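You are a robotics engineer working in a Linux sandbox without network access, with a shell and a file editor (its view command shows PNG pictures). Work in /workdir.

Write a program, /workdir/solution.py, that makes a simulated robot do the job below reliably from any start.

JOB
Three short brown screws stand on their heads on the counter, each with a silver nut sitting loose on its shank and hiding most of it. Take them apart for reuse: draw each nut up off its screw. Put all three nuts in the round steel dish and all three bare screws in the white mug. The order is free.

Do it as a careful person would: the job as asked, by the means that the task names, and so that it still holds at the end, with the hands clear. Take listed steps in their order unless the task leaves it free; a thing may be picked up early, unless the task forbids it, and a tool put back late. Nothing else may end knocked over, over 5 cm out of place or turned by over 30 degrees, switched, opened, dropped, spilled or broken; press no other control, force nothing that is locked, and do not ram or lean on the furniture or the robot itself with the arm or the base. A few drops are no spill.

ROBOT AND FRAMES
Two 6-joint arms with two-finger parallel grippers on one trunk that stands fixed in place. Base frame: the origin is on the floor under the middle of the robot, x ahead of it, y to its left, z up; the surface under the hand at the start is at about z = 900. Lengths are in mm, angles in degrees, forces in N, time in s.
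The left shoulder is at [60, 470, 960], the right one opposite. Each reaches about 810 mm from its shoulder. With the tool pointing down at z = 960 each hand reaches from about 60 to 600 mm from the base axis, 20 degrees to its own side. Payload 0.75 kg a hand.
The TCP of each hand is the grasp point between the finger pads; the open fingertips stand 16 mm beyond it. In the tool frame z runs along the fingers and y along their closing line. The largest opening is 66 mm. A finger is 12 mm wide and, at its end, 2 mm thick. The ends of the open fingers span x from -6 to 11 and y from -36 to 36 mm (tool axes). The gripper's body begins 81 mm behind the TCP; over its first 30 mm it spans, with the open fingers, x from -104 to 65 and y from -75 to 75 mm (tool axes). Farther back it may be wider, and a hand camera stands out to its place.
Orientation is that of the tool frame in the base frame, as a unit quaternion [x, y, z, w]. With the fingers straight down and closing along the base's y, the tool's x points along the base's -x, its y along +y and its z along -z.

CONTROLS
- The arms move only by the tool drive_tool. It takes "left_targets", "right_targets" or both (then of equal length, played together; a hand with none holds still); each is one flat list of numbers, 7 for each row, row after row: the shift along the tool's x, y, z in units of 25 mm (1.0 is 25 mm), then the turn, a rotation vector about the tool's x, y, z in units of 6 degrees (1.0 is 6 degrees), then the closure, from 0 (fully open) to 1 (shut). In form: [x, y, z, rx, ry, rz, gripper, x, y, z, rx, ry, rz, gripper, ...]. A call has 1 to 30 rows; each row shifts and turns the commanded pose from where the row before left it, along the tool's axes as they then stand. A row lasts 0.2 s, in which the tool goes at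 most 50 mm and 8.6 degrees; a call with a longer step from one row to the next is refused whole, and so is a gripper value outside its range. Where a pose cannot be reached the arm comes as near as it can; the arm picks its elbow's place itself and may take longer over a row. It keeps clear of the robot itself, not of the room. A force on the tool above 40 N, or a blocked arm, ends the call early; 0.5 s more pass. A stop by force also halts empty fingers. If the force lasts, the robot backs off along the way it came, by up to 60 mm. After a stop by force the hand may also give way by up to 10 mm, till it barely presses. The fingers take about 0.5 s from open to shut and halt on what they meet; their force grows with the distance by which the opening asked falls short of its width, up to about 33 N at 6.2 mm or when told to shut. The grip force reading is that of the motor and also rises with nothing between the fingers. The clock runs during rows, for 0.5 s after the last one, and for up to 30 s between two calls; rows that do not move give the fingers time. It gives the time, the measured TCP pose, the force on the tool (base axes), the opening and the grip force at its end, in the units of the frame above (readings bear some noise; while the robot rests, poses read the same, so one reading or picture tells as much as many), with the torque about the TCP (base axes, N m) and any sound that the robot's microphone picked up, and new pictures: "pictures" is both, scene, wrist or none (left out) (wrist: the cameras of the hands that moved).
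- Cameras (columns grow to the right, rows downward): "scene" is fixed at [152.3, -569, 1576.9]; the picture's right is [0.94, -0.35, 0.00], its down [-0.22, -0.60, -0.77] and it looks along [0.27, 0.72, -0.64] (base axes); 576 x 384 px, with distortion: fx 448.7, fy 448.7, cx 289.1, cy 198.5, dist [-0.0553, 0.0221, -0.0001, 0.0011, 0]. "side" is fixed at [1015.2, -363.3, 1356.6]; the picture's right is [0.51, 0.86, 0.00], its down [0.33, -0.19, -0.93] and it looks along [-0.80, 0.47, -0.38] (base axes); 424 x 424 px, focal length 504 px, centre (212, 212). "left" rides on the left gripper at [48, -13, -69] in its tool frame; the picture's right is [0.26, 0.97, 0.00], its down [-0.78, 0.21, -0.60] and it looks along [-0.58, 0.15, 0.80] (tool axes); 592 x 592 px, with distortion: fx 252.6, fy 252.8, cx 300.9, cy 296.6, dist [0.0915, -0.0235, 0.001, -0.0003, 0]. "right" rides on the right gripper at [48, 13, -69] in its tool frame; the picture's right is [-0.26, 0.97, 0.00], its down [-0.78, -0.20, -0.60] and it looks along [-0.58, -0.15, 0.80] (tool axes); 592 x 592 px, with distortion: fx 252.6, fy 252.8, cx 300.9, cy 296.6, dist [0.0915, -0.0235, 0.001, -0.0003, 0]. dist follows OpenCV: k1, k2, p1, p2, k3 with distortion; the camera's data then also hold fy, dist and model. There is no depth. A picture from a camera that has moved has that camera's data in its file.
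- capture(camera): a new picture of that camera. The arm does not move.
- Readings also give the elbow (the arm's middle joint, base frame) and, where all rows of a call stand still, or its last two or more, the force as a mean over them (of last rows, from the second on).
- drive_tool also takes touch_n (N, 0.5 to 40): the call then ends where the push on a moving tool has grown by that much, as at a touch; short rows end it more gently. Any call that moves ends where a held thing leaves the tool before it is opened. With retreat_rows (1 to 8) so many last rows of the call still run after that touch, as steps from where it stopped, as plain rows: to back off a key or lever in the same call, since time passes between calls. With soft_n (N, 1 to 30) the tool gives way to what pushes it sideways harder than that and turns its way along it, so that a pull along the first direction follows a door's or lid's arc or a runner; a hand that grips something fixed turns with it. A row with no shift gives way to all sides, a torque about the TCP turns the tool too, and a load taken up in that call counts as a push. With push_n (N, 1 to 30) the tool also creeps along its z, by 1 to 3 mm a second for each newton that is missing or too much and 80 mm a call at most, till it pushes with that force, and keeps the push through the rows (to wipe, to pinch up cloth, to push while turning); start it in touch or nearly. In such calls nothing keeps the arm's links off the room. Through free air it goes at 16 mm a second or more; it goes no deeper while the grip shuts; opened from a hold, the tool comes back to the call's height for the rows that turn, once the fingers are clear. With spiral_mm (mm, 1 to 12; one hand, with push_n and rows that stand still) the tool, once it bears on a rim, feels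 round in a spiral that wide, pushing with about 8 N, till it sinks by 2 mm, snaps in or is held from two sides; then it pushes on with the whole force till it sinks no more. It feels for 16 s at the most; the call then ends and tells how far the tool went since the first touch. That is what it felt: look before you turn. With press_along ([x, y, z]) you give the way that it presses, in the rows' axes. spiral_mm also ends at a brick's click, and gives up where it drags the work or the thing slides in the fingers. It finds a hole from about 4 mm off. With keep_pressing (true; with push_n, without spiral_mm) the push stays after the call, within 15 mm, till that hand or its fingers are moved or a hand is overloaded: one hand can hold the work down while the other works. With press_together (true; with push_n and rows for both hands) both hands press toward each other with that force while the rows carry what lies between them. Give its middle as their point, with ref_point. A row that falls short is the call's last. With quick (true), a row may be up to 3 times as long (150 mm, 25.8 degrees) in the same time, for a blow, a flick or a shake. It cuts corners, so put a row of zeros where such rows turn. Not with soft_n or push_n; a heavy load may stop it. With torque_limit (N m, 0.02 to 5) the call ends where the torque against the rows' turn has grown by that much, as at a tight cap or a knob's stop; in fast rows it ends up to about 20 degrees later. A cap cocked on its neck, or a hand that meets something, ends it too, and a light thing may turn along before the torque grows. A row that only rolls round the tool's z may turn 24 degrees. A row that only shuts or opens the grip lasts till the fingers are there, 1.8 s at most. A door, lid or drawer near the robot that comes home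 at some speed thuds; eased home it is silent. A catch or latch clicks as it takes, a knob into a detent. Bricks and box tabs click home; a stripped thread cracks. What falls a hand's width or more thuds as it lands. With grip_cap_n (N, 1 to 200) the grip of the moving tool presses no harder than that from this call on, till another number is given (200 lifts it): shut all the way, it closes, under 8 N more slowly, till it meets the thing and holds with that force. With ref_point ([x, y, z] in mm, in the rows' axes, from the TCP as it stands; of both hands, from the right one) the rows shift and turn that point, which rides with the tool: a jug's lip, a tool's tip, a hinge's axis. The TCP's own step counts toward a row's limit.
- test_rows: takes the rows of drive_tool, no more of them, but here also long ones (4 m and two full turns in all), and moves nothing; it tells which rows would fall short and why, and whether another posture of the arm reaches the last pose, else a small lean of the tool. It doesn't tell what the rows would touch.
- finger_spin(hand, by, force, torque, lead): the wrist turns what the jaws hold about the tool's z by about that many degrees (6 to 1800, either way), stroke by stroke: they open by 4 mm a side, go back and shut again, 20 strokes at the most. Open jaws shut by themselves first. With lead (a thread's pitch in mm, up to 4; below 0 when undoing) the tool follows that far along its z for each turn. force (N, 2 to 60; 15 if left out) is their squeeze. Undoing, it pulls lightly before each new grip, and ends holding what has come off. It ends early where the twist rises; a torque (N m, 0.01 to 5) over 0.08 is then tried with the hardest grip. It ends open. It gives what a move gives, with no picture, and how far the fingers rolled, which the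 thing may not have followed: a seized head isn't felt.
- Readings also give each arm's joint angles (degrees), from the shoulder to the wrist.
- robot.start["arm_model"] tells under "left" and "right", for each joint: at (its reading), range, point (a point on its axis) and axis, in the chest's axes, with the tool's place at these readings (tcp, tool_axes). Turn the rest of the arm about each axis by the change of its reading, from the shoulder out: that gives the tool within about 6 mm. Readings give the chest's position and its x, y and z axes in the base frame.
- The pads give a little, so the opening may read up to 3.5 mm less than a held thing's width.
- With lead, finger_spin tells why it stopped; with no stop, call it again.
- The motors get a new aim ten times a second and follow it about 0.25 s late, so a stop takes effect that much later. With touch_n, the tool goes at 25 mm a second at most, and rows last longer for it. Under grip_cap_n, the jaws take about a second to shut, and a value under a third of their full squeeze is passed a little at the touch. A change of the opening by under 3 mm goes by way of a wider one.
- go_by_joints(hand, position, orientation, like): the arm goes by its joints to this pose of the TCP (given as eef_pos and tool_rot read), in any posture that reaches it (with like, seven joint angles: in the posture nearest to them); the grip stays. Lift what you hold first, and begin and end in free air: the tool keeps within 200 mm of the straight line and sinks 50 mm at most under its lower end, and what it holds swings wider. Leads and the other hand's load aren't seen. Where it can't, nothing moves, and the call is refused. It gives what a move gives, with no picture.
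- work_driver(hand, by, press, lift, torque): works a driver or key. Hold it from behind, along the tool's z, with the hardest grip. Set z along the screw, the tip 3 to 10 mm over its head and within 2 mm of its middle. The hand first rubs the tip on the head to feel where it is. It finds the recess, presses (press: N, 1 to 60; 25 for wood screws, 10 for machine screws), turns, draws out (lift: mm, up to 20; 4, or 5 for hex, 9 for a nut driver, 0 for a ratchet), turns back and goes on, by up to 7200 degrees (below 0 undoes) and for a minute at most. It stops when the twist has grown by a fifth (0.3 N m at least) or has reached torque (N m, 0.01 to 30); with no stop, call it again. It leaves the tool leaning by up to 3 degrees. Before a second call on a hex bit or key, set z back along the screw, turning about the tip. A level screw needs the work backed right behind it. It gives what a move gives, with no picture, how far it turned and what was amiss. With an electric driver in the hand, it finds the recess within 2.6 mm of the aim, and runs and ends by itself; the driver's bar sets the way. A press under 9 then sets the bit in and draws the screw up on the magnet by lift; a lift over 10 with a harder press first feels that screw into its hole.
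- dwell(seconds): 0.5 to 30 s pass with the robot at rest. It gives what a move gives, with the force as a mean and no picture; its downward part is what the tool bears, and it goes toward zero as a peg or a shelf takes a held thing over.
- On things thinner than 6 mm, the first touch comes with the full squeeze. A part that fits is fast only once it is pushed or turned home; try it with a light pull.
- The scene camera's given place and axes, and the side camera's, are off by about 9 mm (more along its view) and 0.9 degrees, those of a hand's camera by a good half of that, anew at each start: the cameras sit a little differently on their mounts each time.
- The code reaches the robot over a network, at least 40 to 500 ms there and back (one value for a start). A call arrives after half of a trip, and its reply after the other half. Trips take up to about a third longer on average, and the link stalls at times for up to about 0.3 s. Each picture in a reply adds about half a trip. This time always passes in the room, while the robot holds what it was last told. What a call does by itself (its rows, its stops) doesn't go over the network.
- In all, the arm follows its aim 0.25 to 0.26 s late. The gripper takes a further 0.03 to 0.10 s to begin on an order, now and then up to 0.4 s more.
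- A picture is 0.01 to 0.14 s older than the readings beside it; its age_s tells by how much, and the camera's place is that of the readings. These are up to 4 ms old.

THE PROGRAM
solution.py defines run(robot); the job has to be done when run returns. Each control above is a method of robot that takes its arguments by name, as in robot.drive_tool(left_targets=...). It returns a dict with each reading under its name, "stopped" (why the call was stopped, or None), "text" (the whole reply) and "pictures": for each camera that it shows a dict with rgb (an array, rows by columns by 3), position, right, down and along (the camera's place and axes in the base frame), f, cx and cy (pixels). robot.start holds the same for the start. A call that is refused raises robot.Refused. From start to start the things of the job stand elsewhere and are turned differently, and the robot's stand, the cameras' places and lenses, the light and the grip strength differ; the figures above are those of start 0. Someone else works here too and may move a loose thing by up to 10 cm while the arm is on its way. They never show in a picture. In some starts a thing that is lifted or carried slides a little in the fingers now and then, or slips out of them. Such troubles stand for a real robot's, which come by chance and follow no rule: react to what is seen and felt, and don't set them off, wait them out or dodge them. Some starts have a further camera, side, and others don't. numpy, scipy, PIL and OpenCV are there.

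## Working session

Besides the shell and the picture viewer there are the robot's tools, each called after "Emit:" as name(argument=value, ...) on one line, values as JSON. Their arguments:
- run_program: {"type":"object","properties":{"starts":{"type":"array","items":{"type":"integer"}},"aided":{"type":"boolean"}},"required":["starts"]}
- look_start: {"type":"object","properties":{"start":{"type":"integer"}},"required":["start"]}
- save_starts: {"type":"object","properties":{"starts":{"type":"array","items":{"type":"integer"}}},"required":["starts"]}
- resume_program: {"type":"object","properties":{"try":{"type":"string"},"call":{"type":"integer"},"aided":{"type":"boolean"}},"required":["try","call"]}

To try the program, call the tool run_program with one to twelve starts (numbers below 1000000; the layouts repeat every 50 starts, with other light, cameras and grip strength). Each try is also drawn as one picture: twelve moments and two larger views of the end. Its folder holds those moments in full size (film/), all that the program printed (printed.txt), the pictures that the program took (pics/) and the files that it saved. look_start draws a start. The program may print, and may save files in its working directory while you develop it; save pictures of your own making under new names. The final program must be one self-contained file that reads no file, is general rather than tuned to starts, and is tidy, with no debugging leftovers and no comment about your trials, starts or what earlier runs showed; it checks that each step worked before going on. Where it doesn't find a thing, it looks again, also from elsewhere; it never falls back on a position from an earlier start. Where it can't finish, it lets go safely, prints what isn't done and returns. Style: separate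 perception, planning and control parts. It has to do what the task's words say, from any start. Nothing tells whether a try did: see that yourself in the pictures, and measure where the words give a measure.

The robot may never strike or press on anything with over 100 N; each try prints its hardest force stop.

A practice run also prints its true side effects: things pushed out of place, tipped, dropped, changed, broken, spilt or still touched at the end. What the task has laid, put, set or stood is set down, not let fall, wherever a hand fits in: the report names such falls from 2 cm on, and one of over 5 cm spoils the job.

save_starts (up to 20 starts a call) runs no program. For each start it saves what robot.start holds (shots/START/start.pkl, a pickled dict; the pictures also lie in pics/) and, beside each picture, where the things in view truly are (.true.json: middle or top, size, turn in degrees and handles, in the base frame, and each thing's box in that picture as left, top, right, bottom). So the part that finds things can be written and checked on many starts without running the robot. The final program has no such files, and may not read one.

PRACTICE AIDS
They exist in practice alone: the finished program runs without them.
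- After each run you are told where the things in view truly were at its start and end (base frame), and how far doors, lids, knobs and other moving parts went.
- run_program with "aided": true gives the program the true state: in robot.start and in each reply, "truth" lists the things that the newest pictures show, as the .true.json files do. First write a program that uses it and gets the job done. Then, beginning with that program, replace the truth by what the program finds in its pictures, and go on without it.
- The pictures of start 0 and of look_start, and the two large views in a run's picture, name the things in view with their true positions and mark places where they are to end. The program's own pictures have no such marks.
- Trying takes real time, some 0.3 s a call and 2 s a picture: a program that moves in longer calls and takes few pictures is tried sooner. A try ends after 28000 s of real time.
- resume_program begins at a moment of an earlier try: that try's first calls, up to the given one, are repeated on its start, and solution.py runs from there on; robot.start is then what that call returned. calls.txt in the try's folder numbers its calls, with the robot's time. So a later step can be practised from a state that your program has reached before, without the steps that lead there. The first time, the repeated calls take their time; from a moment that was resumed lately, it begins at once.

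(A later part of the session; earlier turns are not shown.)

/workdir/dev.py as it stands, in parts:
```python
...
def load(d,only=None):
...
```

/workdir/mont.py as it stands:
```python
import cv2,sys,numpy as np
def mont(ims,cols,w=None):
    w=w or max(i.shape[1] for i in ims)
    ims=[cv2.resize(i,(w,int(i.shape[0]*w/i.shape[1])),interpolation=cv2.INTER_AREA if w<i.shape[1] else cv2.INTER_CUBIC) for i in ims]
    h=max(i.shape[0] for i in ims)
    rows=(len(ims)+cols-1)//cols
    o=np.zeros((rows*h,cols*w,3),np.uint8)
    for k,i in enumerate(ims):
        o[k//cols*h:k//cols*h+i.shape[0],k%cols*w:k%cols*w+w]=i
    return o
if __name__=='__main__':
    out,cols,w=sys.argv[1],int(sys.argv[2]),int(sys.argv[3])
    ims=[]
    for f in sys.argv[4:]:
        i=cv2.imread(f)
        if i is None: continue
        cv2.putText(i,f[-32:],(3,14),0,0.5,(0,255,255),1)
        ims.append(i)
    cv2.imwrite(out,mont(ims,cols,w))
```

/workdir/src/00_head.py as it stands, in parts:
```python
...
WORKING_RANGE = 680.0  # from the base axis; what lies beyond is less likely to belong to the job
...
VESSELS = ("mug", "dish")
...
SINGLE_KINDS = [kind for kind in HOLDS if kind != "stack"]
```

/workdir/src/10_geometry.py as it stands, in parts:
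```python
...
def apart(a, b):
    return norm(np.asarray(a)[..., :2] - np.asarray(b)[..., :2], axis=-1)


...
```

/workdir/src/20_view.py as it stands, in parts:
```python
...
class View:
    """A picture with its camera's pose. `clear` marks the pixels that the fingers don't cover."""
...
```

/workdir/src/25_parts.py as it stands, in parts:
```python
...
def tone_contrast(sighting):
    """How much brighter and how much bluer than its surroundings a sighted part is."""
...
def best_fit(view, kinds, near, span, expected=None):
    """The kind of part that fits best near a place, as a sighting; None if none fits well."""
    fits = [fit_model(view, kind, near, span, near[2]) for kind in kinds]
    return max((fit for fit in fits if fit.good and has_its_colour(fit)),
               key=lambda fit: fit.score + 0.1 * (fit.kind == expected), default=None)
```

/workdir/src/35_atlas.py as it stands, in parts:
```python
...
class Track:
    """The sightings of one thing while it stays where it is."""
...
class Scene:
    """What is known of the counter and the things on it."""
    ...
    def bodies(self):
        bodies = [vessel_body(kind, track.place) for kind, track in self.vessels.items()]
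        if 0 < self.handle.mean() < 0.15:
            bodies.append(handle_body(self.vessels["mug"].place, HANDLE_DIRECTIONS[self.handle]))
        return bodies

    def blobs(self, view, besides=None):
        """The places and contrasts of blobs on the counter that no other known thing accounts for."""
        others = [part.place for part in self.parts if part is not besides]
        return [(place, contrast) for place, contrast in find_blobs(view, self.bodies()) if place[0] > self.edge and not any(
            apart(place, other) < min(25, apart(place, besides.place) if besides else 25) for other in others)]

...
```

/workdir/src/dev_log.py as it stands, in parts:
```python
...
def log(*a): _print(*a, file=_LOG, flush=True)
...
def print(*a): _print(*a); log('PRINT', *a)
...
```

```bash
cd /workdir && cat src/35_atlas* src/40_plan*
```

```text
@dataclass(eq=False)
class Track:
    """The sightings of one thing while it stays where it is."""
    place: np.ndarray
    ground: float = COUNTER  # the height of what it stands on
    rows: list = field(default_factory=list)


class Atlas:
    """Fuses sightings into the places of things and, with them, into the errors of the joint readings."""

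    OFFSET_SPREAD = np.array([0.6, 0.8, 0.8, 2.0, 2.0, 2.0])
    HEIGHT_SPREAD = 2.0

    def __init__(self, arms):
        self.arms = arms
        self.tracks = []
        self.offsets = np.zeros(12)

    def open_track(self, sighting, ground=COUNTER):
        self.tracks.append(Track(sighting.place, ground, [self.equations(sighting)]))
        self.solve()
        return self.tracks[-1]

    def add(self, sighting, track):
        """Adds a sighting to a track and returns it, or a new one if the thing has moved."""
        track.rows.append(self.equations(sighting))
        self.solve()
        if norm(track.rows[-1] @ np.r_[track.place, self.offsets, -1]) < 7:
            return track
        track.rows.pop()
        return self.open_track(sighting, track.ground)

    def equations(self, sighting):
        """Three weighted linear equations in the thing's place and the twelve joint offsets."""
        view, shape = sighting.view, SHAPES[sighting.kind]
        seen = sighting.place + shape.height * UP
        distance, ray = norm(seen - view.origin), unit(seen - view.origin)
        sideways = 0.15 + 1.2 * (distance / 200) ** 2 + shape.width / 150
        deep = 0.3 + sideways + 0.4 * distance ** 2 / view.focal[0] / shape.width
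        _, _, axes, points = view.arm.chain.frames(view.joints + view.offsets)
        drift = np.radians(np.cross(axes, seen - points)).T
        rows = np.zeros((3, 16))
        rows[:, :3] = np.eye(3)
        first = 3 + 6 * self.arms.index(view.arm)
        rows[:, first:first + 6] = -drift
        rows[:, 15] = sighting.place - drift @ view.offsets
        return (np.eye(3) / sideways + np.outer(ray, ray) * (1 / deep - 1 / sideways)) @ rows

    def solve(self):
        systems = [np.vstack([*track.rows, np.r_[UP, np.zeros(12), track.ground] / self.HEIGHT_SPREAD]) for track in self.tracks]
        weights = [np.ones(len(system)) for system in systems]
        prior = np.diag(np.tile(self.OFFSET_SPREAD, 2) ** -2)
        for _ in range(8):
            normals = [system.T @ (system * weight[:, None]) for system, weight in zip(systems, weights)]
            gains = [np.linalg.solve(normal[:3, :3], normal[:3, 3:]) for normal in normals]
            shared = sum(normal[3:, 3:] - normal[3:, :3] @ gain for normal, gain in zip(normals, gains))
            self.offsets = np.linalg.solve(shared[:12, :12] + prior, shared[:12, 12])
            for i, (track, gain) in enumerate(zip(self.tracks, gains)):
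                track.place = gain @ np.r_[-self.offsets, 1]
                weights[i] = 1 / (1 + (systems[i] @ np.r_[track.place, self.offsets, -1] / 2.5) ** 2)
        for arm, own in zip(self.arms, self.offsets.reshape(2, 6)):
            arm.offsets = own


@dataclass(eq=False)
class Part:
    """A nut, a screw or a stack of both that is still to be put away."""
    kind: str
    place: np.ndarray
    yaw: float = None
    relayed: bool = False
    lost: bool = False
    setbacks: int = 0
    track: Track = None


class Scene:
    """What is known of the counter and the things on it."""

    def __init__(self, arms):
        self.atlas = Atlas(arms)
        self.vessels = {}
        self.handle = np.ones(len(HANDLE_DIRECTIONS), bool)  # where the mug's handle may be
        self.edge = 200.0
        self.parts = []
        self.stored = {kind: [] for kind in VESSELS}  # what is in each vessel, as places from its middle
        self.dismissed = []
        self.losses = 0
        self.first_views = []

    @property
    def done(self):
        return all(len(contents) == SETS for contents in self.stored.values())

    def dismiss(self, part):
        self.parts.remove(part)
        self.dismissed.append(part.place)

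    def missing(self, piece, besides=None):
        """How many nuts or screws are neither stored nor accounted for on the counter."""
        known = sum(part.kind == "stack" or HOLDS[part.kind].takes == piece for part in self.parts if part is not besides)
        return SETS - len(self.stored[VESSEL_FOR[piece]]) - known

    def vessel_at(self, place):
        return next((kind for kind, track in self.vessels.items() if apart(track.place, place) < SHAPES[kind].width / 2 - 4), None)

    def note_vessels(self, view):
        """Updates the vessels' places from a picture and returns those that it shows."""
        sightings = find_vessels(view, self.vessels)
        if "mug" in sightings:
            taken = ~bare_directions(view, sightings["mug"].place)
            self.handle = self.handle & taken if (self.handle & taken).sum() > 1 else taken
        for kind, sighting in sightings.items():
            known = self.vessels.get(kind)
            self.vessels[kind] = self.atlas.add(sighting, known) if known else self.atlas.open_track(sighting)
        view.arm.place_view(view)
        return set(sightings)

    def bodies(self):
        bodies = [vessel_body(kind, track.place) for kind, track in self.vessels.items()]
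        if 0 < self.handle.mean() < 0.15:
            bodies.append(handle_body(self.vessels["mug"].place, HANDLE_DIRECTIONS[self.handle]))
        return bodies

    def blobs(self, view, besides=None):
        """The places and contrasts of blobs on the counter that no other known thing accounts for."""
        others = [part.place for part in self.parts if part is not besides]
        return [(place, contrast) for place, contrast in find_blobs(view, self.bodies()) if place[0] > self.edge and not any(
            apart(place, other) < min(25, apart(place, besides.place) if besides else 25) for other in others)]

    def note_survey(self, views):
        """Takes the counter's edge from a round of pictures, and its likeliest blobs for the missing parts."""
        self.first_views = self.first_views or views
        for view in views:
            view.arm.place_view(view)
        edges = [edge for edge in map(find_counter_edge, views) if edge]
        self.edge = np.median(edges) if edges else self.edge
        blobs = [(place, contrast * (300 / norm(place - view.origin)) ** 3 * (1 if norm(place[:2]) < WORKING_RANGE else 0.3))
                 for view in views for place, contrast in self.blobs(view)]
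        while blobs and max(map(self.missing, VESSEL_FOR)) > 0:
            places, weights = map(np.array, zip(*blobs))
            near = (apart(places[:, None], places) < 30) * weights
            doubts = sum(apart(places, place) < 25 for place in self.dismissed)
            best = near[(near.sum(1) * 0.1 ** doubts).argmax()]
            wanted = [piece for piece in VESSEL_FOR if self.missing(piece) > 0]
            self.parts.append(Part("stack" if len(wanted) > 1 else wanted[0], best @ places / best.sum(), lost=self.losses > 0))
            blobs = [blob for blob, weight in zip(blobs, best) if not weight]

    def was_there(self, sighting):
        """Whether the first pictures already show something of a sighted part's colour at its place."""
        views = [view for view in self.first_views if view.shows(view.project(sighting.place))]
        if not views:
            return False
        view = min(views, key=lambda view: norm(view.origin - sighting.place))
        view.arm.place_view(view)
        earlier = replace(sighting, view=view)
        return has_its_colour(earlier) and norm(tone_contrast(earlier)) > 0.6 * norm(tone_contrast(sighting))

    def identify(self, view, part, near, span):
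        """The sighting of a part near a place; None if nothing there can be it."""
        free = {piece for piece in VESSEL_FOR if self.missing(piece, part) > 0}
        kinds = [kind for kind, hold in HOLDS.items() if (len(free) > 1 if kind == "stack" else hold.takes in free)]
        if not self.vessel_at(near):
            view = reduce(View.without, self.bodies(), view)
        sighting = best_fit(view, kinds, near, span, part.kind)
        if not sighting or self.vessel_at(sighting.place) in ("mug", VESSEL_FOR[HOLDS[sighting.kind].takes]):
            return None
        fallen = sighting.kind != "stack" and (part.lost or sighting.kind not in VESSEL_FOR)
        return None if fallen and not self.vessel_at(sighting.place) and self.was_there(sighting) else sighting

    def note_part(self, part, sighting):
        part.track = self.atlas.open_track(sighting, COUNTER + DISH_FLOOR * (self.vessel_at(sighting.place) == "dish"))
        part.kind, part.place, part.yaw = sighting.kind, part.track.place, sighting.yaw

    def note_loss(self, load, place):
        """Notes a part that has left the fingers: as stored if that was inside its vessel, else as to be sought."""
        if self.vessel_at(place) == load.vessel and place[2] < COUNTER + SHAPES[load.vessel].height:
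            self.stored[load.vessel].append((place - self.vessels[load.vessel].place) * [1, 1, 0])
        else:
            self.parts.append(Part(HOLDS[load.kind].takes, above(place, 0), lost=True))
            self.losses += 1

    def note_contents(self, view, vessel):
        """Takes stock of a vessel: a missing part has landed where it belongs, or is to be fetched out of the dish."""
        place = self.vessels[vessel].place
        contents = find_contents(view, vessel, place)
        for piece in VESSEL_FOR:
            found = [sighting for sighting in contents if HOLDS[sighting.kind].takes == piece]
            if VESSEL_FOR[piece] == vessel and 0 <= len(found) - len(self.stored[vessel]) <= self.missing(piece):
                self.stored[vessel] = [(sighting.place - place) * [1, 1, 0] for sighting in found]
            if VESSEL_FOR[piece] != vessel == "dish":
                self.parts += [Part(stray.kind, stray.place, stray.yaw) for stray in found[:self.missing(piece)]]

    def note_strays(self, view):
        """Reopens the job for a part that is counted as stored but lies on the counter near the camera."""
        rest = reduce(View.without, self.bodies(), view)
        for place, _ in self.blobs(view):
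            near = norm(place - view.origin) < 330 and norm(place[:2]) < WORKING_RANGE
            stray = near and best_fit(rest, SINGLE_KINDS, place, 10)
            contents = stray and self.stored[VESSEL_FOR[HOLDS[stray.kind].takes]]
            if contents and not self.was_there(stray):
                contents.pop()
                self.parts.append(Part(stray.kind, stray.place, stray.yaw, lost=True))


# ---------------------------------------------------------------- planning

@dataclass
class Pose:
    tip: np.ndarray
    rot: np.ndarray
    cost: float = 0.0
    anchor: np.ndarray = None  # the place of the vessel that the pose was planned for

    def back(self, distance):
        return self.tip - distance * self.rot[:, 2]

    def back_to(self, height):
        """The point at a height over the counter from which the fingers come in along their own line."""
        return self.back((self.tip[2] - COUNTER - height) / self.rot[2, 2])

    @property
    def overhead(self):
        return Pose(self.back_to(TRAVEL_HEIGHT), self.rot)

    @property
    def tilt(self):
        return np.degrees(np.arctan2(norm(self.rot[:2, 2]), -self.rot[2, 2]))


@dataclass
class Load:
    """A part in the fingers."""
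    kind: str
    width: float
    foot: np.ndarray  # in tool axes from the pinch point
    axes: np.ndarray  # the base's axes in tool axes, as they were when it was taken

    @cached_property
    def outline(self):
        radius = NUT_WIDTH / np.sqrt(3) if HOLDS[self.kind].takes == "nut" else HEAD_RADIUS + 0.5
        return self.foot + np.vstack([circle(radius, 0, 10), circle(radius, NUT_HEIGHT, 10)]) @ self.axes.T

    @property
    def release_opening(self):
        return round(self.width) + 4

    @property
    def vessel(self):
        return VESSEL_FOR[HOLDS[self.kind].takes]

    def overhang(self, rot):
        """How far the part's lowest point is below the fingertips."""
        return -(self.outline @ rot[2]).min()


def usual_load(piece):
    return Load(piece, np.mean(HOLDS[piece].widths), HOLDS[piece].height * UP, attitude(0).T)


@cache
def hand_outline(opening):
    """Points on the fingers and on the gripper's body, in tool axes from the pinch point."""
    rail = lattice([-25, -10, 5, 20], np.linspace(-77, 77, 13), [-FINGER_LENGTH, -125])
    camera = lattice([34, 48, 62], np.linspace(-28, 28, 5), [-85, -105, -125])
    corners = lattice([41], [-52, 52], [-FINGER_LENGTH, -125])
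    box = lattice(np.linspace(-108, -40, 5), np.linspace(-40, 40, 5), [-115])
    wrist = lattice([45], np.linspace(-40, 40, 5), np.arange(-140, -220, -15))
    return np.vstack([group.reshape(-1, 3) for group in (finger_outline(opening, 82), rail, camera, corners, box, wrist)])


def obstacles(scene, besides=None):
    """Everything that stands on the counter, as upright rings: x, y, radius, height and half thickness."""
    mug, dish = (scene.vessels[kind].place for kind in VESSELS)
    rings = [(*mug[:2], (MUG_RADIUS + MUG_BORE) / 2, mug[2] + MUG_HEIGHT, (MUG_RADIUS - MUG_BORE) / 2),
             (*dish[:2], DISH_RADIUS - 3, dish[2] + DISH_HEIGHT, 4),
             (*dish[:2], DISH_BORE + 4, dish[2] + (DISH_FLOOR + DISH_HEIGHT) / 2, 4)]
    rings += [(*(mug + radius * out)[:2], 0, mug[2] + height, 8)
              for out in heading(HANDLE_DIRECTIONS[scene.handle]) for radius, height in ((54, 73), (67, 68))]
    rings += [(*(dish + spot)[:2], 6, dish[2] + DISH_FLOOR + NUT_HEIGHT, 4) for spot in scene.stored["dish"]]
    rings += [(*part.place[:2], 0, COUNTER + SCREW_LENGTH, 12) for part in scene.parts if part is not besides]
    return np.array(rings)


def clearance(points, rings):
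    sideways = apart(points[:, None], rings) - rings[:, 2]
    over = np.maximum(points[:, 2:] - rings[:, 3] + rings[:, 4], 0)
    return (np.hypot(sideways, over) - rings[:, 4]).min()


def best_pose(chain, poses, outline, rings, least, ample, lift=0.0):
    """The cheapest pose within reach that keeps `least` clear of everything; less than `ample` costs extra."""
    best = None
    for pose in sorted(poses, key=lambda pose: pose.cost):
        if best and pose.cost >= best.cost:
            break
        slacks = chain.slack(np.array([pose.tip, pose.tip + lift * UP, pose.back(25), pose.back(65)]), pose.rot)
        if slacks[:3].min() < 0:
            continue
        room = clearance(pose.tip + outline @ pose.rot.T, rings)
        pose.cost += 2 * max(ample - room, 0) + max(EASY_SLACK - slacks.min(), 0)
        if room >= least and (best is None or pose.cost < best.cost):
            best = pose
    return best


def attitudes(chain, place, turns, pitches, rolls=(0,)):
    """Attitudes turned from the arm's own bearing of a place, each with how awkward it is."""
    aside, pitch, roll = lattice(turns, pitches, rolls).reshape(-1, 3).T
    return zip(attitude(bearing(place - chain.shoulder) + aside, pitch, roll), 0.12 * abs(aside) + abs(pitch) + 1.5 * abs(roll))


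def plan_grasp(chain, part, rings, least=1.5):
    """The pose that takes a part, with the camera's view of it free."""
    hold, poses = HOLDS[part.kind], []
    turns, skews = np.arange(-90, 91, 15.0), (0,)
    if part.yaw is not None and SHAPES[part.kind].period:
        turns = part.yaw + hold.yaw - bearing(part.place - chain.shoulder) + np.arange(0, 360, hold.yaw_step)
        skews = hold.skews
    for skew in skews:
        asides = wrap(turns + skew)
        poses += [Pose(part.place + grasp_height(hold, rot) * UP, rot, cost + abs(skew))
                  for rot, cost in attitudes(chain, part.place, asides[abs(asides) < 115], range(-28, 41, 4), hold.rolls)]
    outline = np.vstack([hand_outline(hold.opening), np.linspace([14, 0, -4], [48, 0, -80], 12)])
    return best_pose(chain, poses, outline, rings, least, 15, lift=25 * (part.kind == "stack"))


def refine_grasp(grasp, part):
    """The same grasp, brought to the part's newest place and turn."""
    hold, rot = HOLDS[part.kind], grasp.rot
    skew = wrap(part.yaw + hold.yaw - hand_yaw(rot), hold.yaw_step)
    if SHAPES[part.kind].period and (abs(skew) < 12 or len(hold.skews) == 1):
        rot = turn(np.clip(skew, -10, 10) * UP) @ rot
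    return Pose(part.place + grasp_height(hold, rot) * UP, rot)


def grasp_height(hold, rot):
    return hold.height + 3.5 * abs(rot[2, 0]) + 0.35 * hold.opening * abs(rot[2, 1])


def plan_into_dish(chain, load, dish, rings):
    """The pose that sets a part on the dish's floor, or holds it as close over the floor as the arm reaches."""
    spots = np.vstack([circle(0, 0, 1), circle(18, 0, 6), circle(30, 0, 12), circle(41, 0, 16)])
    outline = np.vstack([hand_outline(load.release_opening + 3), load.outline])
    for gap in (2, 14, 26, 38):
        poses = [Pose(dish + spot + (DISH_FLOOR + load.overhang(rot) + gap) * UP, rot, cost + 4 * (gap - 2), dish)
                 for rot, cost in attitudes(chain, dish, (0, -25, 25, -50, 50), range(0, 71, 5)) for spot in spots]
        pose = best_pose(chain, poses, outline, rings, 6, 14)
        if pose:
            return pose
    return None


def plan_into_mug(chain, load, mug, rings, stored):
    """The pose that brings the part as near to a free spot on the mug's floor as the fingers' width allows."""
    poses = []
    shifts, depths = lattice(np.arange(-12, 19, 3.0), np.arange(-6, 50, 2.0)).reshape(-1, 2, 1).transpose(1, 0, 2)
    for rot, cost in attitudes(chain, mug, (0, -30, 30), range(-15, 71, 5), (0, -7, 7, -14, 14)):
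        tips = mug + MUG_HEIGHT * UP - shifts * unit(rot[:, 0] * [1, 1, 0]) + depths * rot[:, 2]
        feet = tips + rot @ load.foot - mug
        crowding = np.maximum(12 - norm(feet[:, :2], axis=1), 0) + sum(np.maximum(20 - apart(feet, spot), 0) for spot in stored)
        costs = 0.05 * cost + 0.6 * crowding + 2 * np.maximum(feet[:, 2] - MUG_FLOOR - 15, 0)
        poses += [Pose(tips[i], rot, costs[i], mug) for i in np.flatnonzero(chain.slack(tips, rot) > 0)]
    return best_pose(chain, poses, np.vstack([hand_outline(load.release_opening), load.outline]), rings, 3.5, 6)


def plan_storing(chain, load, scene):
    """The pose that sets a part down in its vessel; None if this arm can't."""
    place, rings = scene.vessels[load.vessel].place, obstacles(scene)
    if load.vessel == "dish":
        return plan_into_dish(chain, load, place, rings)
    return plan_into_mug(chain, load, place, rings, scene.stored["mug"])


def plan_setting_down(chain, load, spot, rings):
    poses = [Pose(spot + (load.overhang(rot) + 1.5) * UP, rot, cost)
             for rot, cost in attitudes(chain, spot, (0, -15, 15, -30, 30, -50, 50), range(0, 46, 5))]
    return best_pose(chain, poses, np.vstack([hand_outline(load.release_opening + 6), load.outline]), rings, 6, 15)


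def plan_relay(giver, taker, load, scene):
    """Where one arm can set a part down on the counter for another to take it; None if there's no such place."""
    rings, best = obstacles(scene), None
    spots = lattice(np.arange(scene.edge + 24, 620, 12), np.arange(-216, 217, 12.0), [COUNTER]).reshape(-1, 3)
    for kind, track in scene.vessels.items():
        spots = spots[apart(spots, track.place) > SHAPES[kind].width / 2 + 25]
    tilts = [np.maximum(apart(spots, chain.shoulder) - 565, 0) / 4 for chain in (giver, taker)]
    risks = np.maximum(scene.edge + 80 - spots[:, 0], 0) / 2
    for bound, risk, spot in sorted(zip(tilts[0] / 2 + tilts[1] + risks, risks, spots), key=lambda entry: entry[0]):
        if bound > (best.cost - 5 if best else 90):
            break
        give = plan_setting_down(giver, load, spot, rings)
        take = give and plan_grasp(taker, set_down_part(load, give), rings, least=6)
        if take and (best is None or give.cost / 2 + take.cost + risk < best.cost):
            best = Pose(give.tip, give.rot, give.cost / 2 + take.cost + risk)
    return best


def set_down_part(load, pose):
    """The part as it will stand after it is let go in a pose."""
    return Part(load.kind, above(pose.tip + pose.rot @ load.foot, 0), hand_yaw(pose.rot) - HOLDS[load.kind].yaw, True)


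def plan_route(chain, start, goal, scene, load):
    """Waypoints that keep a carried part from passing over the wrong vessel or near the counter's edge."""
    shunned = next(kind for kind in VESSELS if kind != load.vessel)
    centre, radius = scene.vessels[shunned].place, SHAPES[shunned].width / 2 + 35
    vias = lattice(np.arange(scene.edge + 40, 640, 15), np.arange(-330, 331, 15.0), [max(start[2], goal[2])]).reshape(-1, 3)
    vias = np.vstack([(start + goal) / 2, vias[apart(vias, chain.shoulder) < 640]])
    paths = np.concatenate([np.linspace(start, vias, 20), np.linspace(vias, goal, 20)])
    length = apart(vias, start) + apart(vias, goal)
    costs = length * (1 + np.maximum(radius - apart(paths, centre), 0).mean(0) / 2)
    return [goal] if costs[0] < costs.min() + 20 else [vias[costs.argmin()], goal]


def viewpoint(arm, place, distance):
    """The pose from which the hand's camera has a place in the middle of its free field."""
    for pitch in range(0, 50, 4):
        rot = attitude(bearing(place - arm.chain.shoulder), pitch)
        tip = place - rot @ (arm.mount[0] + distance * unit(np.array([-0.14, 0, 1])))
        tip[2] = max(tip[2], COUNTER + TRAVEL_HEIGHT)
        if arm.chain.slack(tip, rot) > EASY_SLACK:
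            break
    return Pose(tip, rot)


def survey_poses(side, round_number):
    """High poses that cover one half of the counter; the rounds look from different places in turn."""
    rounds = (((330, 330, 0, 5), (420, 300, 0, 27), (430, 120, 0, 27), (310, 110, 0, 0), (370, 10, -15, 12)),
              ((250, 260, 0, -5), (470, 230, -10, 25), (410, 50, -35, 25), (290, 20, -45, 10)))
    return [Pose(np.array([x, side * y, COUNTER + 230 - 50 * (round_number % 2)]), attitude(side * yaw, pitch))
            for x, y, yaw, pitch in rounds[round_number % 2]]


def parking_pose(side):
    return Pose(np.array([320, side * 380, COUNTER + 245]), attitude(0, 8))
```

```bash
cd /workdir && cat src/50_arm* src/60_job*; cat mk.sh; cat exp6.py; cat src/dev_log.py
```

```text
# ----------------------------------------------------------------- control

class Setback(Exception):
    """A step didn't work out."""


class Arm:
    """One arm with its gripper and camera.

    A joint sticks until its command leads it by a dead band, so every move adds that lead on the
    side to which the joint is to turn. `offsets` are the estimated errors of the joint readings.
    """

    def __init__(self, robot, side):
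        self.robot, self.side = robot, side
        self.chain = Chain(robot.start, side)
        self.sign = np.sign(self.chain.shoulder[1])
        self.offsets = np.zeros(6)
        self.band = np.array([0.15, 0.8, 0.4, 0.15, 0.15, 0.12])
        self.lead = np.zeros(6)
        self.closure = 0.0
        self.load = None
        self.take_reading(robot.start)
        view = View(robot.start["pictures"][side])
        self.stated_mount = (view.origin - self.tip) @ self.rot, self.rot.T @ view.axes
        self.mount = self.stated_mount

    def take_reading(self, reply):
        rot = Rotation.from_quat(reply[self.side + "_tool_rot"]).as_matrix()
        tip = np.array(reply[self.side + "_eef_pos"]) + rot @ PINCH
        self.joints = self.chain.solve(tip, rot, np.array(reply[self.side + "_joint angles"])[self.chain.live])
        self.opening = reply[self.side + "_opening"]
        self.reply = reply

    @property
    def tip(self):
        return self.chain.pose(self.joints + self.offsets)[0]

    @property
    def rot(self):
        return self.chain.pose(self.joints + self.offsets)[1]

    @property
    def holding(self):
        return self.load is not None and self.opening > 2

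    def look(self):
        view = View(self.robot.capture(camera=self.side)["pictures"][self.side])
        read_tip = self.chain.pose(self.joints)[0]
        view.joints = self.chain.solve(read_tip, view.axes @ self.stated_mount[1].T, self.joints)
        view.arm, view.opening = self, self.opening
        self.place_view(view)
        tip, rot = self.chain.pose(view.joints + self.offsets)
        for outline in [*finger_outline(self.opening)] + ([self.load.outline] if self.load else []):
            view = view.without(tip + outline @ rot.T)
        return view

    def place_view(self, view):
        tip, rot = self.chain.pose(view.joints + self.offsets)
        view.origin, view.axes = tip + rot @ self.mount[0], rot @ self.mount[1]
        view.offsets = self.offsets.copy()

    def drive(self, commands):
        """Plays a list of joint commands, one to a row."""
        poses = [self.chain.pose(command) for command in [self.joints + self.lead] + commands + commands[-1:]]
        rows = [np.r_[((b - a) @ ra - ra.T @ rb @ PINCH + PINCH) / 25, turn_of(ra.T @ rb) / 6, self.closure]
                for (a, ra), (b, rb) in zip(poses, poses[1:])]
        try:
            self.take_reading(self.robot.drive_tool(**{self.side + "_targets": np.ravel(rows).tolist()}))
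        except self.robot.Refused as refusal:
            raise Setback(f"a move was refused ({refusal})") from refusal
        if self.reply["stopped"]:
            self.lead = np.zeros(6)
        return not self.reply["stopped"]

    def grip(self, opening):
        """Works the fingers, with the leads taken off so that the joints don't creep meanwhile."""
        self.closure = 1 - opening / FULL_OPENING
        self.drive([self.joints])
        self.lead = np.zeros(6)

    def release(self, opening):
        self.load = None
        self.grip(opening)

    def move(self, tip, rot, step):
        """Goes along a straight line, `step` mm to a row; False if the move was stopped."""
        tip0, rot0 = self.tip, self.rot
        swing = turn_of(rot0.T @ rot)
        length = norm(tip - tip0)
        count = int(max(1, np.ceil(length / step), np.ceil(norm(swing) / 6)))
        if count > 24:
            return self.move((tip + tip0) / 2, rot0 @ turn(swing / 2), step) and self.move(tip, rot, step)
        shares = np.arange(1, count + 1) / count
        if length / count > 10:
            shares = np.r_[0.3 / count, shares[:-1], 1 - 0.35 / count, 1 - 0.1 / count, 1]
        joints, lead, commands = self.joints, self.lead, []
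        for share in shares:
            goal = self.chain.solve(tip0 + share * (tip - tip0), rot0 @ turn(share * swing), joints + self.offsets) - self.offsets
            turning = abs(goal - joints) > 0.04
            lead = np.where(turning, self.band * np.sign(goal - joints), lead)
            if not commands:
                commands.append(joints + lead)
            joints = np.where(turning, goal, joints)
            commands.append(joints + lead)
        before, lead_before = self.joints, self.lead
        if not self.drive(commands):
            return False
        short = (joints - self.joints) * np.sign(lead)
        if length < 60 and norm(swing) < 10:
            self.band = np.clip(self.band + 0.2 * short * (lead * lead_before < 0), 0.05, 1.6)
        moved = abs(self.joints - before) > 0.12
        self.lead = np.where(moved, self.band * np.sign(lead), np.clip(commands[-1] - self.joints, -self.band, self.band))
        return True

    def go(self, tip, rot=None, step=30.0):
        """Moves, leaning the hand if the reach asks for it; a blocked way or a lost load is a setback."""
        rot = self.chain.lean(tip, self.rot if rot is None else rot, EASY_SLACK * (tip[2] > COUNTER + TRAVEL_HEIGHT - 1))
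        if self.chain.slack(tip, rot) < 0:
            raise Setback("a place is out of reach")
        for pace in (step, min(step, 10.0), min(step, 5.0)):
            arrived = self.move(tip, rot, pace)
            if self.load and not self.holding:
                raise Setback("it slipped out of the fingers")
            if arrived:
                return
        raise Setback("the arm was stopped on its way")

    def rise(self):
        """Draws the hand back along its fingers up to the height at which it travels."""
        if self.tip[2] < COUNTER + TRAVEL_HEIGHT - 10:
            self.go(Pose(self.tip, self.rot).overhead.tip, step=20.0)

    def open_wide(self):
        """Opens the fingers out of the camera's way, once they are clear of everything."""
        self.rise()
        if self.closure:
            self.grip(FULL_OPENING)


class Job:
    """Finds the parts and puts them away one at a time, with one arm at work and the other parked."""

    MOST_SURVEYS, MOST_SETBACKS, MOST_TURNS = 5, 4, 60
    RELAY_COST = 24

    def __init__(self, robot):
        self.arms = [Arm(robot, "left"), Arm(robot, "right")]
        self.scene = Scene(self.arms)
        self.surveys = 0

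    def other(self, arm):
        return self.arms[1 - self.arms.index(arm)]

    def work(self):
        scene = self.scene
        self.park_both()
        for arm in self.arms:
            self.calibrate(arm)
        for _ in range(self.MOST_TURNS):
            waiting = [part for part in scene.parts if part.setbacks < self.MOST_SETBACKS]
            if waiting and len(scene.vessels) == len(VESSELS):
                self.put_away(min(reversed(waiting), key=lambda part: part.setbacks // 2))
                for vessel in VESSELS if scene.done else ():
                    self.look_into(vessel)
            elif not scene.done and self.surveys < self.MOST_SURVEYS:
                self.survey()
            else:
                break

    # Getting about and looking

    def park(self, arm):
        pose = parking_pose(arm.sign)
        if norm(arm.tip - pose.tip) > 40:
            arm.rise()
            arm.go(pose.tip, pose.rot)

    def park_both(self):
        for arm in sorted(self.arms, key=lambda arm: norm(arm.tip - parking_pose(arm.sign).tip)):
            self.park(arm)

    def travel(self, arm, pose):
        """Goes to a pose high over the counter, with the other arm out of the way."""
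        self.park(self.other(arm))
        arm.rise()
        swing = norm(turn_of(arm.rot.T @ pose.rot))
        if swing > 100:
            arm.go(arm.tip, attitude(bearing(arm.tip - arm.chain.shoulder)))
        if swing > 4 or norm(arm.tip - pose.tip) > 8:
            for waypoint in plan_route(arm.chain, arm.tip, pose.tip, self.scene, arm.load) if arm.load else [pose.tip]:
                arm.go(waypoint, pose.rot)

    def look_from(self, arm, pose):
        self.travel(arm, pose)
        return arm.look()

    def calibrate(self, arm):
        """Finds how the hand's camera sits on its mount, from the fingers seen against the counter."""
        for pose in survey_poses(arm.sign, 0) + survey_poses(arm.sign, 1):
            mount = fit_mount(self.look_from(arm, pose), arm.opening, *arm.stated_mount)
            if mount:
                arm.mount = mount
                return
        raise Setback(f"the {arm.side} camera doesn't show the fingers clearly")

    def survey(self):
        """Looks over the whole counter and into both vessels with each hand's camera."""
        scene, views = self.scene, []
        for part in list(scene.parts):
            scene.dismiss(part)
        for arm in reversed(self.arms):
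            arm.open_wide()
            for pose in survey_poses(arm.sign, self.surveys):
                views.append(self.look_from(arm, pose))
                scene.note_vessels(views[-1])
            for track in list(scene.vessels.values()):
                views.append(self.look_from(arm, viewpoint(arm, track.place, 260)))
                scene.note_vessels(views[-1])
        scene.note_survey(views)
        self.surveys += 1

    def find_vessel(self, arm, kind):
        """Looks for a vessel from high over its last place, then over the whole counter."""
        looks = [(arm, viewpoint(arm, self.scene.vessels[kind].place, 320))]
        looks += [(seeker, pose) for number in (0, 1) for seeker in (self.other(arm), arm)
                  for pose in reversed(survey_poses(seeker.sign, number))]
        if not any(kind in self.scene.note_vessels(self.look_from(*look)) for look in looks):
            raise Setback(f"the {kind} isn't to be seen")

    def vessels_in_place(self, arm, wanted=None):
        """Looks whether the vessels by the hand still stand where they did, and finds one that has gone."""
        vessels, view = self.scene.vessels, arm.look()
        before = {kind: track.place for kind, track in vessels.items()}
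        expected = {kind for kind, place in before.items()
                    if kind == wanted or apart(place, arm.tip) < 200 and rim_in_view(view, kind, place) > 0.7}
        gone = expected - self.scene.note_vessels(view)
        for kind in gone:
            self.find_vessel(arm, kind)
        return not gone and all(apart(vessels[kind].place, place) < 12 for kind, place in before.items())

    # One part, from the counter to where it goes

    def put_away(self, part):
        arm = self.choose_arm(part)
        try:
            if self.inspect(arm, part):
                self.pick(arm, part)
                self.deliver(arm)
        except Setback as setback:
            print(f"Setback with a {arm.load.kind if arm.load else part.kind}: {setback}.")
            part.setbacks += 1
            self.recover(arm)

    def choose_arm(self, part):
        """The arm that takes the part with the least effort, counting that of passing it on."""
        rings, load = obstacles(self.scene, part), usual_load(HOLDS[part.kind].takes)

        def effort(arm):
            grasp = plan_grasp(arm.chain, part, rings)
            if not grasp:
                return 1000 + apart(part.place, arm.chain.shoulder)
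            return grasp.cost + (0 if self.stores_well(arm, load) else 500 if part.relayed else self.RELAY_COST)

        return min(self.arms, key=effort)

    def stores_well(self, arm, load):
        """Whether an arm should store a load itself rather than pass it to the other."""
        own = plan_storing(arm.chain, load, self.scene)
        if not own or own.cost < (40 if load.vessel == "dish" else 20):
            return bool(own)
        others = plan_storing(self.other(arm).chain, load, self.scene)
        return not others or own.cost < others.cost + 8

    def grasp_for(self, arm, part):
        grasp = plan_grasp(arm.chain, part, obstacles(self.scene, part))
        if not grasp:
            raise Setback("there's no room to take it")
        return grasp

    def inspect(self, arm, part):
        """Looks at a part from above to tell what it is and where; False if it isn't there."""
        scene = self.scene
        arm.open_wide()
        for distance in (200, 280):
            view = self.look_from(arm, viewpoint(arm, part.place, distance))
            scene.note_vessels(view)
            places = sorted((place for place, _ in scene.blobs(view, part)), key=lambda place: apart(place, part.place))
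            guesses = [(place, 10) for place in places[:3] if apart(place, part.place) < 200] + [(part.place, 14)]
            sighting = next(filter(None, (scene.identify(view, part, *guess) for guess in guesses)), None)
            if sighting:
                settled = apart(sighting.place, part.place) < 50
                scene.note_part(part, sighting)
                return settled
        scene.dismiss(part)
        for vessel in VESSELS:
            if part.lost and max(map(scene.missing, VESSEL_FOR)) > 0:
                self.look_into(vessel)
        return False

    def look_into(self, vessel):
        """Takes stock of what is in a vessel and of what lies round it."""
        scene = self.scene
        place = scene.vessels[vessel].place
        arm = min(self.arms, key=lambda arm: apart(arm.chain.shoulder, place))
        arm.open_wide()
        view = self.look_from(arm, viewpoint(arm, place + 25 * heading(bearing(place - arm.chain.shoulder)), 220))
        if vessel in scene.note_vessels(view):
            scene.note_contents(view, vessel)
            if scene.done:
                scene.note_strays(view)

    def sight(self, arm, part, span):
        sighting = fit_model(arm.look(), part.kind, part.place, span, part.track.ground)
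        if sighting.score < SHAPES[part.kind].shaded_fit or sighting.share < 0.6:
            raise Setback("it isn't where it was")
        return sighting

    def pick(self, arm, part):
        """Closes in on a part step by step, grips it and lifts it straight up."""
        scene = self.scene
        for _ in range(3):
            grasp = self.grasp_for(arm, part)
            self.travel(arm, grasp.overhead)
            if self.vessels_in_place(arm):
                break
        arm.grip(HOLDS[part.kind].opening)
        for distance in (65, 40, 18):
            arm.go(grasp.back(distance), grasp.rot, step=15.0)
            sighting = self.sight(arm, part, 7)
            part.track = scene.atlas.add(sighting, part.track)
            part.place, part.yaw = part.track.place, sighting.yaw
            grasp = refine_grasp(grasp, part)
        self.seize(arm, part, grasp.rot)
        foot = part.place + HEAD_HEIGHT * UP * (part.kind == "stack")
        kind = "nut" if part.kind == "stack" else part.kind
        arm.load = Load(kind, arm.opening, (foot - arm.tip) @ arm.rot * [1, 0, 1], arm.rot.T)
        scene.parts.remove(part)
        if part.kind == "stack":
            self.draw_nut(arm, part)
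        else:
            arm.go(arm.tip + 22 * UP, step=8.0)

    def seize(self, arm, part, rot):
        """Steers the fingertips round the part by sight and shuts them; the opening tells if they hold it."""
        hold, trim = HOLDS[part.kind], 0.0
        for _ in range(3):
            lift = (grasp_height(hold, rot) + trim) * UP
            for leeway in (1.0, 1.0, 1.2, 1.4, 1.6, 2.0):
                arm.go(part.place + lift, rot, step=4.0)
                part.place = self.sight(arm, part, 3).place
                miss = arm.tip - part.place - lift
                if abs(miss[2]) < 1.3 * leeway and all(abs(miss @ rot)[:2] < leeway * np.array([1.8, 2.2])):
                    break
            arm.grip(0)
            if hold.widths[0] < arm.opening < hold.widths[1]:
                return
            trim += 1.5 if arm.opening > hold.widths[1] else -1.5
            arm.grip(hold.opening)
            arm.go(arm.tip + 10 * UP, step=5.0)
            part.place = self.sight(arm, part, 6).place
        raise Setback("the fingers don't get hold of it")

    def draw_nut(self, arm, stack):
        """Draws the held nut straight up off its screw, and looks whether the screw has stayed."""
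        self.scene.parts.append(Part("screw", above(stack.place, 0)))
        arm.go(arm.tip + 22 * UP, step=4.0)
        arm.go(arm.tip + 25 * UP, step=10.0)
        if not fit_model(arm.look(), "screw", stack.place, 10).good:
            raise Setback("its screw doesn't stand where it did")

    def deliver(self, arm):
        """Takes the load to its vessel, or to a place on the counter from which the other arm can."""
        load, scene = arm.load, self.scene
        for _ in range(6):
            relay = not self.stores_well(arm, load) and plan_relay(arm.chain, self.other(arm).chain, load, scene)
            pose = plan_storing((self.other(arm) if relay else arm).chain, load, scene)
            if not pose:
                raise Setback(f"there's no way to the {load.vessel}")
            if relay:
                self.travel(arm, relay.overhead)
                if self.vessels_in_place(arm):
                    return self.set_down(arm, relay)
            else:
                self.travel(arm, pose.overhead if pose.tilt < 28 else viewpoint(arm, pose.anchor, 290))
                if self.vessels_in_place(arm, load.vessel) and self.store(arm, pose):
                    return None
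        raise Setback(f"the {load.vessel} doesn't stay in sight")

    def store(self, arm, pose):
        """Lowers the load into its vessel by a last look from over the rim and lets go; False if the vessel has gone."""
        load, scene, kind = arm.load, self.scene, arm.load.vessel

        def go_over_rim():
            arm.go(pose.back_to(SHAPES[kind].height + load.overhang(pose.rot) + 12), pose.rot, step=12.0)

        self.travel(arm, pose.overhead)
        go_over_rim()
        place = confirm_vessel(arm.look(), kind, scene.vessels[kind].place)
        if place is None:
            self.find_vessel(arm, kind)
            return False
        pose = Pose(pose.tip + place - pose.anchor, pose.rot)
        go_over_rim()
        arm.go(pose.back(12), pose.rot, step=10.0)
        arm.go(pose.tip, pose.rot, step=4.0)
        spot = arm.tip + arm.rot @ load.foot
        arm.release(load.release_opening + 3 * (kind == "dish"))
        scene.stored[kind].append((spot - place) * [1, 1, 0])
        go_over_rim()
        if confirm_vessel(arm.look(), kind, place) is None:
            scene.stored[kind].pop()
            self.find_vessel(arm, kind)
            scene.note_loss(load, spot)
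        return True

    def set_down(self, arm, pose):
        load = arm.load
        arm.go(pose.back(15), pose.rot, step=20.0)
        arm.go(pose.tip, pose.rot, step=4.0)
        arm.release(load.release_opening + 6)
        self.scene.parts.append(set_down_part(load, Pose(arm.tip, arm.rot)))
        arm.go(pose.back(30), step=10.0)

    def recover(self, arm):
        """Leaves the hand empty and high: a held part is set down, a lost one is noted where it was lost."""
        pose = arm.holding and plan_relay(arm.chain, arm.chain, arm.load, self.scene)
        if pose:
            with suppress(Setback):
                self.travel(arm, pose.overhead)
                self.set_down(arm, pose)
        if arm.holding:
            arm.move(above(arm.tip, arm.load.overhang(arm.rot) + 2), arm.rot, 4.0)
            arm.grip(arm.load.release_opening)
        if arm.load:
            self.scene.note_loss(arm.load, arm.tip)
            arm.load = None
        arm.rise()

    def report(self):
        for piece, vessel in VESSEL_FOR.items():
            count = len(self.scene.stored[vessel])
            print(f"All {piece}s are in the {vessel}." if count == SETS else
                  f"Not done: only {count} of {SETS} {piece}s are known to be in the {vessel}.")


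def run(robot):
    job = Job(robot)
    for step in (job.work, job.park_both):
        try:
            step()
        except Setback as setback:
            print(f"Stopped: {setback}.")
    job.report()
cat src/[0-9]* $1 src/dev_log.py > solution.py; python3 -m py_compile solution.py
def run(robot):
    job = Job(robot)
    job.work()
    for arm, kind in ((job.arms[0], 'dish'), (job.arms[1], 'mug')):
        arm.grip(66)
        for d in (230, 300):
            job.look_from(arm, viewpoint(arm, job.scene.vessels[kind].place, d)); _VIEWS[-1]['tag'] = kind
    job.park_both(); job.report()
# ---- development logging
import pickle as _pk, traceback as _tb, time as _time
np.set_printoptions(suppress=True, linewidth=250, precision=2)
_LOG = open('log.txt', 'w'); _VIEWS = []; _MOVES = []
_print = print
def log(*a): _print(*a, file=_LOG, flush=True)
_look, _move, _grip = Arm.look, Arm.move, Arm.grip
def look(self):
    cap = self.robot.capture; got = {}
    class R:
        def capture(_, **k): got.update(cap(**k)); return got
    robot, self.robot = self.robot, R()
    try: v = _look(self)
    finally: self.robot = robot
    pic = dict(got['pictures'][self.side]); pic['rgb'] = cv2.imencode('.png', pic['rgb'][..., ::-1])[1]
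    v.n = len(_VIEWS)
    _VIEWS.append(dict(pic=pic, side=self.side, joints=v.joints, offsets=v.offsets, origin=v.origin, axes=v.axes, opening=v.opening, mount=self.mount,
                       tip=self.tip, rot=self.rot, truth=got.get('truth'), t=self.reply['t'], load=self.load and self.load.outline))
    log('   view', v.n, self.side)
    return v
def move(self, tip, rot=None, *a, **k):
    q0, l0, b0 = self.joints, self.lead, self.band
    goal = self.chain.solve(tip, self.rot if rot is None else rot, q0 + self.offsets) - self.offsets
    ok = _move(self, tip, rot, *a, **k); r = self.reply
    _MOVES.append(dict(side=self.side, q0=q0, l0=l0, b0=b0, goal=goal, q=self.joints, ok=ok, err=self.tip - tip))
    log('   move', self.side[0], 't', r['t'], np.round(tip, 1), 'err', np.round(self.tip - tip, 1), 'F', r[self.side + '_contact_force'], 'op', self.opening, r['stopped'] or '', [(k, v) for k, v in r.items() if 'sound' in k or 'heard' in k] or '')
    return ok
def grip(self, *a, **k):
    o = _grip(self, *a, **k); r = self.reply
    log('   grip', self.side[0], 't', r['t'], a, self.opening, r[self.side + '_grasp_force'], np.round(self.tip, 1), r['stopped'] or '', [(k, v) for k, v in r.items() if 'sound' in k or 'heard' in k] or '')
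    return o
Arm.look, Arm.move, Arm.grip = look, move, grip
_fit = fit_model
def fit_model(view, kind, near, span, *a, **k):
    f = _fit(view, kind, near, span, *a, **k)
    if kind not in VESSELS or span == 6:
        log('      fit', view.n, kind, 'near', np.round(near, 1), '->', np.round(f.place, 1), 'score %.2f share %.2f yaw %.0f' % (f.score, f.share, f.yaw), tone_contrast(f) if kind not in VESSELS else '')
        _VIEWS[view.n].setdefault('fits', []).append((kind, f.place, f.yaw, f.score, view.origin, view.axes))
    return f
def _short(x):
    if isinstance(x, Arm): return x.side
    if isinstance(x, Pose): return 'Pose(%s yaw %.0f tilt %.0f cost %.0f)' % (np.round(x.tip, 1), bearing(x.rot[:, 1]) - 90, np.degrees(np.arccos(-x.rot[2, 2] * .9999999)), x.cost)
    if isinstance(x, Sighting): return 'S(%s %s %.2f)' % (x.kind, np.round(x.place, 1), x.score)
    if isinstance(x, Track): return 'T(%s n%d)' % (np.round(x.place, 1), len(x.rows))
    if isinstance(x, Part): return 'P(%s %s sb%d)' % (x.kind, np.round(x.place, 1), x.setbacks)
    if isinstance(x, Load): return 'L(%s %s %s)' % (x.kind, x.width, np.round(x.foot, 1))
    if isinstance(x, Chain): return 'LR'[int(x.shoulder[1] < 0)]
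    if isinstance(x, (str, set, bool, np.bool_)) or x is None: return str(x)
    return '.'
def _wrap(owner, name, pre=True):
    f = owner[name] if isinstance(owner, dict) else getattr(owner, name)
    def g(*a, **k):
        if pre: log('>', name, *map(_short, a))
        t = _time.process_time(); r = f(*a, **k)
        if not pre: log('  =', name, *map(_short, a), '->', _short(r), 'cpu %.1f' % (_time.process_time() - t), *([a[0].offsets] if name == 'add' else []))
        if name == 'survey': log('SCENE', *map(_short, a[0].scene.parts), a[0].scene.edge, HANDLE_DIRECTIONS[a[0].scene.handle])
        return r
    owner.__setitem__(name, g) if isinstance(owner, dict) else setattr(owner, name, g)
for _n in 'survey find_vessel put_away inspect pick seize draw_nut deliver store set_down recover look_into'.split(): _wrap(Job, _n)
_wrap(Job, 'grasp_for', False); _wrap(Job, 'vessels_in_place', False); _wrap(Atlas, 'add', False); _wrap(Atlas, 'open_track', False); _wrap(Scene, 'identify', False); _wrap(Scene, 'was_there', False)
for _n in ('plan_storing', 'plan_relay'): _wrap(globals(), _n, False)
def print(*a): _print(*a); log('PRINT', *a)
_run = run
def run(robot):
    try: _run(robot)
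    except Exception as e:
        log(_tb.format_exc()); raise SystemExit('CRASH ' + repr(e))
    finally:
        log('cpu', _time.process_time())
        _pk.dump((robot.start, _VIEWS, _MOVES), open('log.pkl', 'wb'))
```

```bash
cd /workdir && cat t37.py; cat ends.py; cat sub.py; ls runs | tail -30
```

```text
from dev import *
import re
for d in sorted(glob.glob('runs/01[256]_*')):
    cur={}
    for l in open(d+'/log.txt'):
        m=re.match(r'  = (?:add|open_track) . S\((mug|dish).*-> T\(\[([^\]]*)\]',l)
        if m:cur[m[1]]=Track(np.array(m[2].split(),float))
    s,V,M=load(d,lambda r:'tag' in r)
    for v in V:
        S=Scene([]);S.vessels=cur;S.stored={k:[0,0,0] for k in VESSELS};S.edge=230
        S.note_strays(v)
        if S.parts:print(d,v.n,S.parts,{k:t.place for k,t in cur.items()})
from dev import *
import re
ims=[]
for d in sorted(glob.glob('runs/%s_*'%sys.argv[1]),key=lambda d:int(d.split('start')[1])):
    cur={}
    for l in open(d+'/log.txt'):
        m=re.match(r'  = (?:add|open_track) . S\((mug|dish).*-> T\(\[([^\]]*)\]',l)
        if m:cur[m[1]]=np.array(m[2].split(),float)
    s,V,M=load(d,lambda r:'tag' in r)
    for v in V[::2]: ims.append(crop(v,cur[v.tag]+25*UP,80,240,None,d[9:]))
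cv2.imwrite('v/a.png',mont(ims,8))
def sub(f,a,b):
    f='/workdir/src/'+f;s=open(f).read(); assert s.count(a)==1,(f,a,s.count(a)); open(f,'w').write(s.replace(a,b))
def between(f,a,b,new):
    p='/workdir/src/'+f;s=open(p).read();i=s.index(a);j=s.index(b,i) if b else len(s);open(p,'w').write(s[:i]+new+s[j:])
012_start6
012_start7
012_start8
012_start9
013_start62
013_start63
013_start64
013_start65
014_start62
014_start64
014_start65
014_start66
014_start67
014_start68
015_start100
015_start101
015_start102
015_start103
015_start112
015_start113
015_start114
015_start115
015_start116
015_start117
015_start118
015_start119
016_start150
016_start151
016_start163
016_start166
```

```bash
cd /workdir && cat dev.py && cat > t38.py <<'E'
from dev import *
import re
from multiprocessing import Pool
def one(d):
    cur={};out=[]
    for l in open(d+'/log.txt'):
        m=re.match(r'  = (?:add|open_track) . S\((mug|dish).*-> T\(\[([^\]]*)\]',l)
        if m:cur[m[1]]=Track(np.array(m[2].split(),float))
    s,V,M=load(d,lambda r:'tag' in r)
    for v in V:
        S=Scene([]);S.vessels=cur;S.stored={k:[0,0,0] for k in VESSELS};S.edge=230
        rest = reduce(View.without, S.bodies(), v)
        for place,c in S.blobs(v):
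            near = norm(place - v.origin) < 330 and norm(place[:2]) < WORKING_RANGE
            f=near and best_fit(rest,SINGLE_KINDS,place,10)
            if f: out.append((d,v.n,f.kind,f.place.round(),round(f.score,2),round(f.share,2),round(c,2),tone_contrast(f).round(2),round(apart(f.place,cur['mug'].place))))
    return out
with Pool(4) as p:
    for o in p.map(one,sorted(glob.glob('runs/01[256]_*'))):
        for x in o: print(*x)
E
nproc; time python3 t38.py
```

```text
import glob,pickle,sys,cv2,numpy as np
from mont import mont
for f in sorted(glob.glob('/workdir/src/[0-9]*.py')): exec(compile(open(f).read(),f,'exec'))
np.set_printoptions(suppress=True, linewidth=250, precision=2)
def load(d,only=None):
    start,V,M=pickle.load(open(d+'/log.pkl','rb'));out=[]
    for n,r in enumerate(V):
        if only is not None and not (only(r) if callable(only) else n in only): continue
        p=dict(r['pic']);p['rgb']=cv2.imdecode(p['rgb'],1)[...,::-1];v=View(p)
        for k in r:
            if k!='pic':setattr(v,k,r[k])
        v.n=n;v.run=d
        for f in [*finger_outline(v.opening)]+([r['load']] if r.get('load') is not None else []): v=v.without(v.tip+f@v.rot.T)
        out.append(v)
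    return start,out,M
def bgr(v): return np.ascontiguousarray(v.rgb[...,::-1]).astype('u1')
def crop(v,P,half=18,size=240,pts=None,text=None):
    u=v.project(np.array(P,float));s=size/(2*half*v.focal[0]/((P-v.origin)@v.axes[:,2]))
    M=np.array([[s,0,size/2-s*u[0]],[0,s,size/2-s*u[1]]]);im=cv2.warpAffine(bgr(v),M,(size,size),flags=cv2.INTER_CUBIC)
    if pts is not None:
        for q in v.project(pts.reshape(-1,3))*s+M[:,2]: cv2.circle(im,(int(q[0]*16),int(q[1]*16)),12,(0,0,255),-1,cv2.LINE_AA,4)
    if text:
        for i,t in enumerate(text.split('\n')):cv2.putText(im,t,(2,12+13*i),0,.42,(255,0,0),1,cv2.LINE_AA)
    return im
2
runs/015_start103 78 nut on edge [442. -52. 898.] 0.5 0.92 0.03 [-0.58 -0.06] 91
runs/016_start150 84 nut on edge [ 500. -105.  898.] 0.49 0.96 0.13 [-0.54 -0.06] 89
real	0m31.573s
user	0m59.302s
sys	0m1.441s
```

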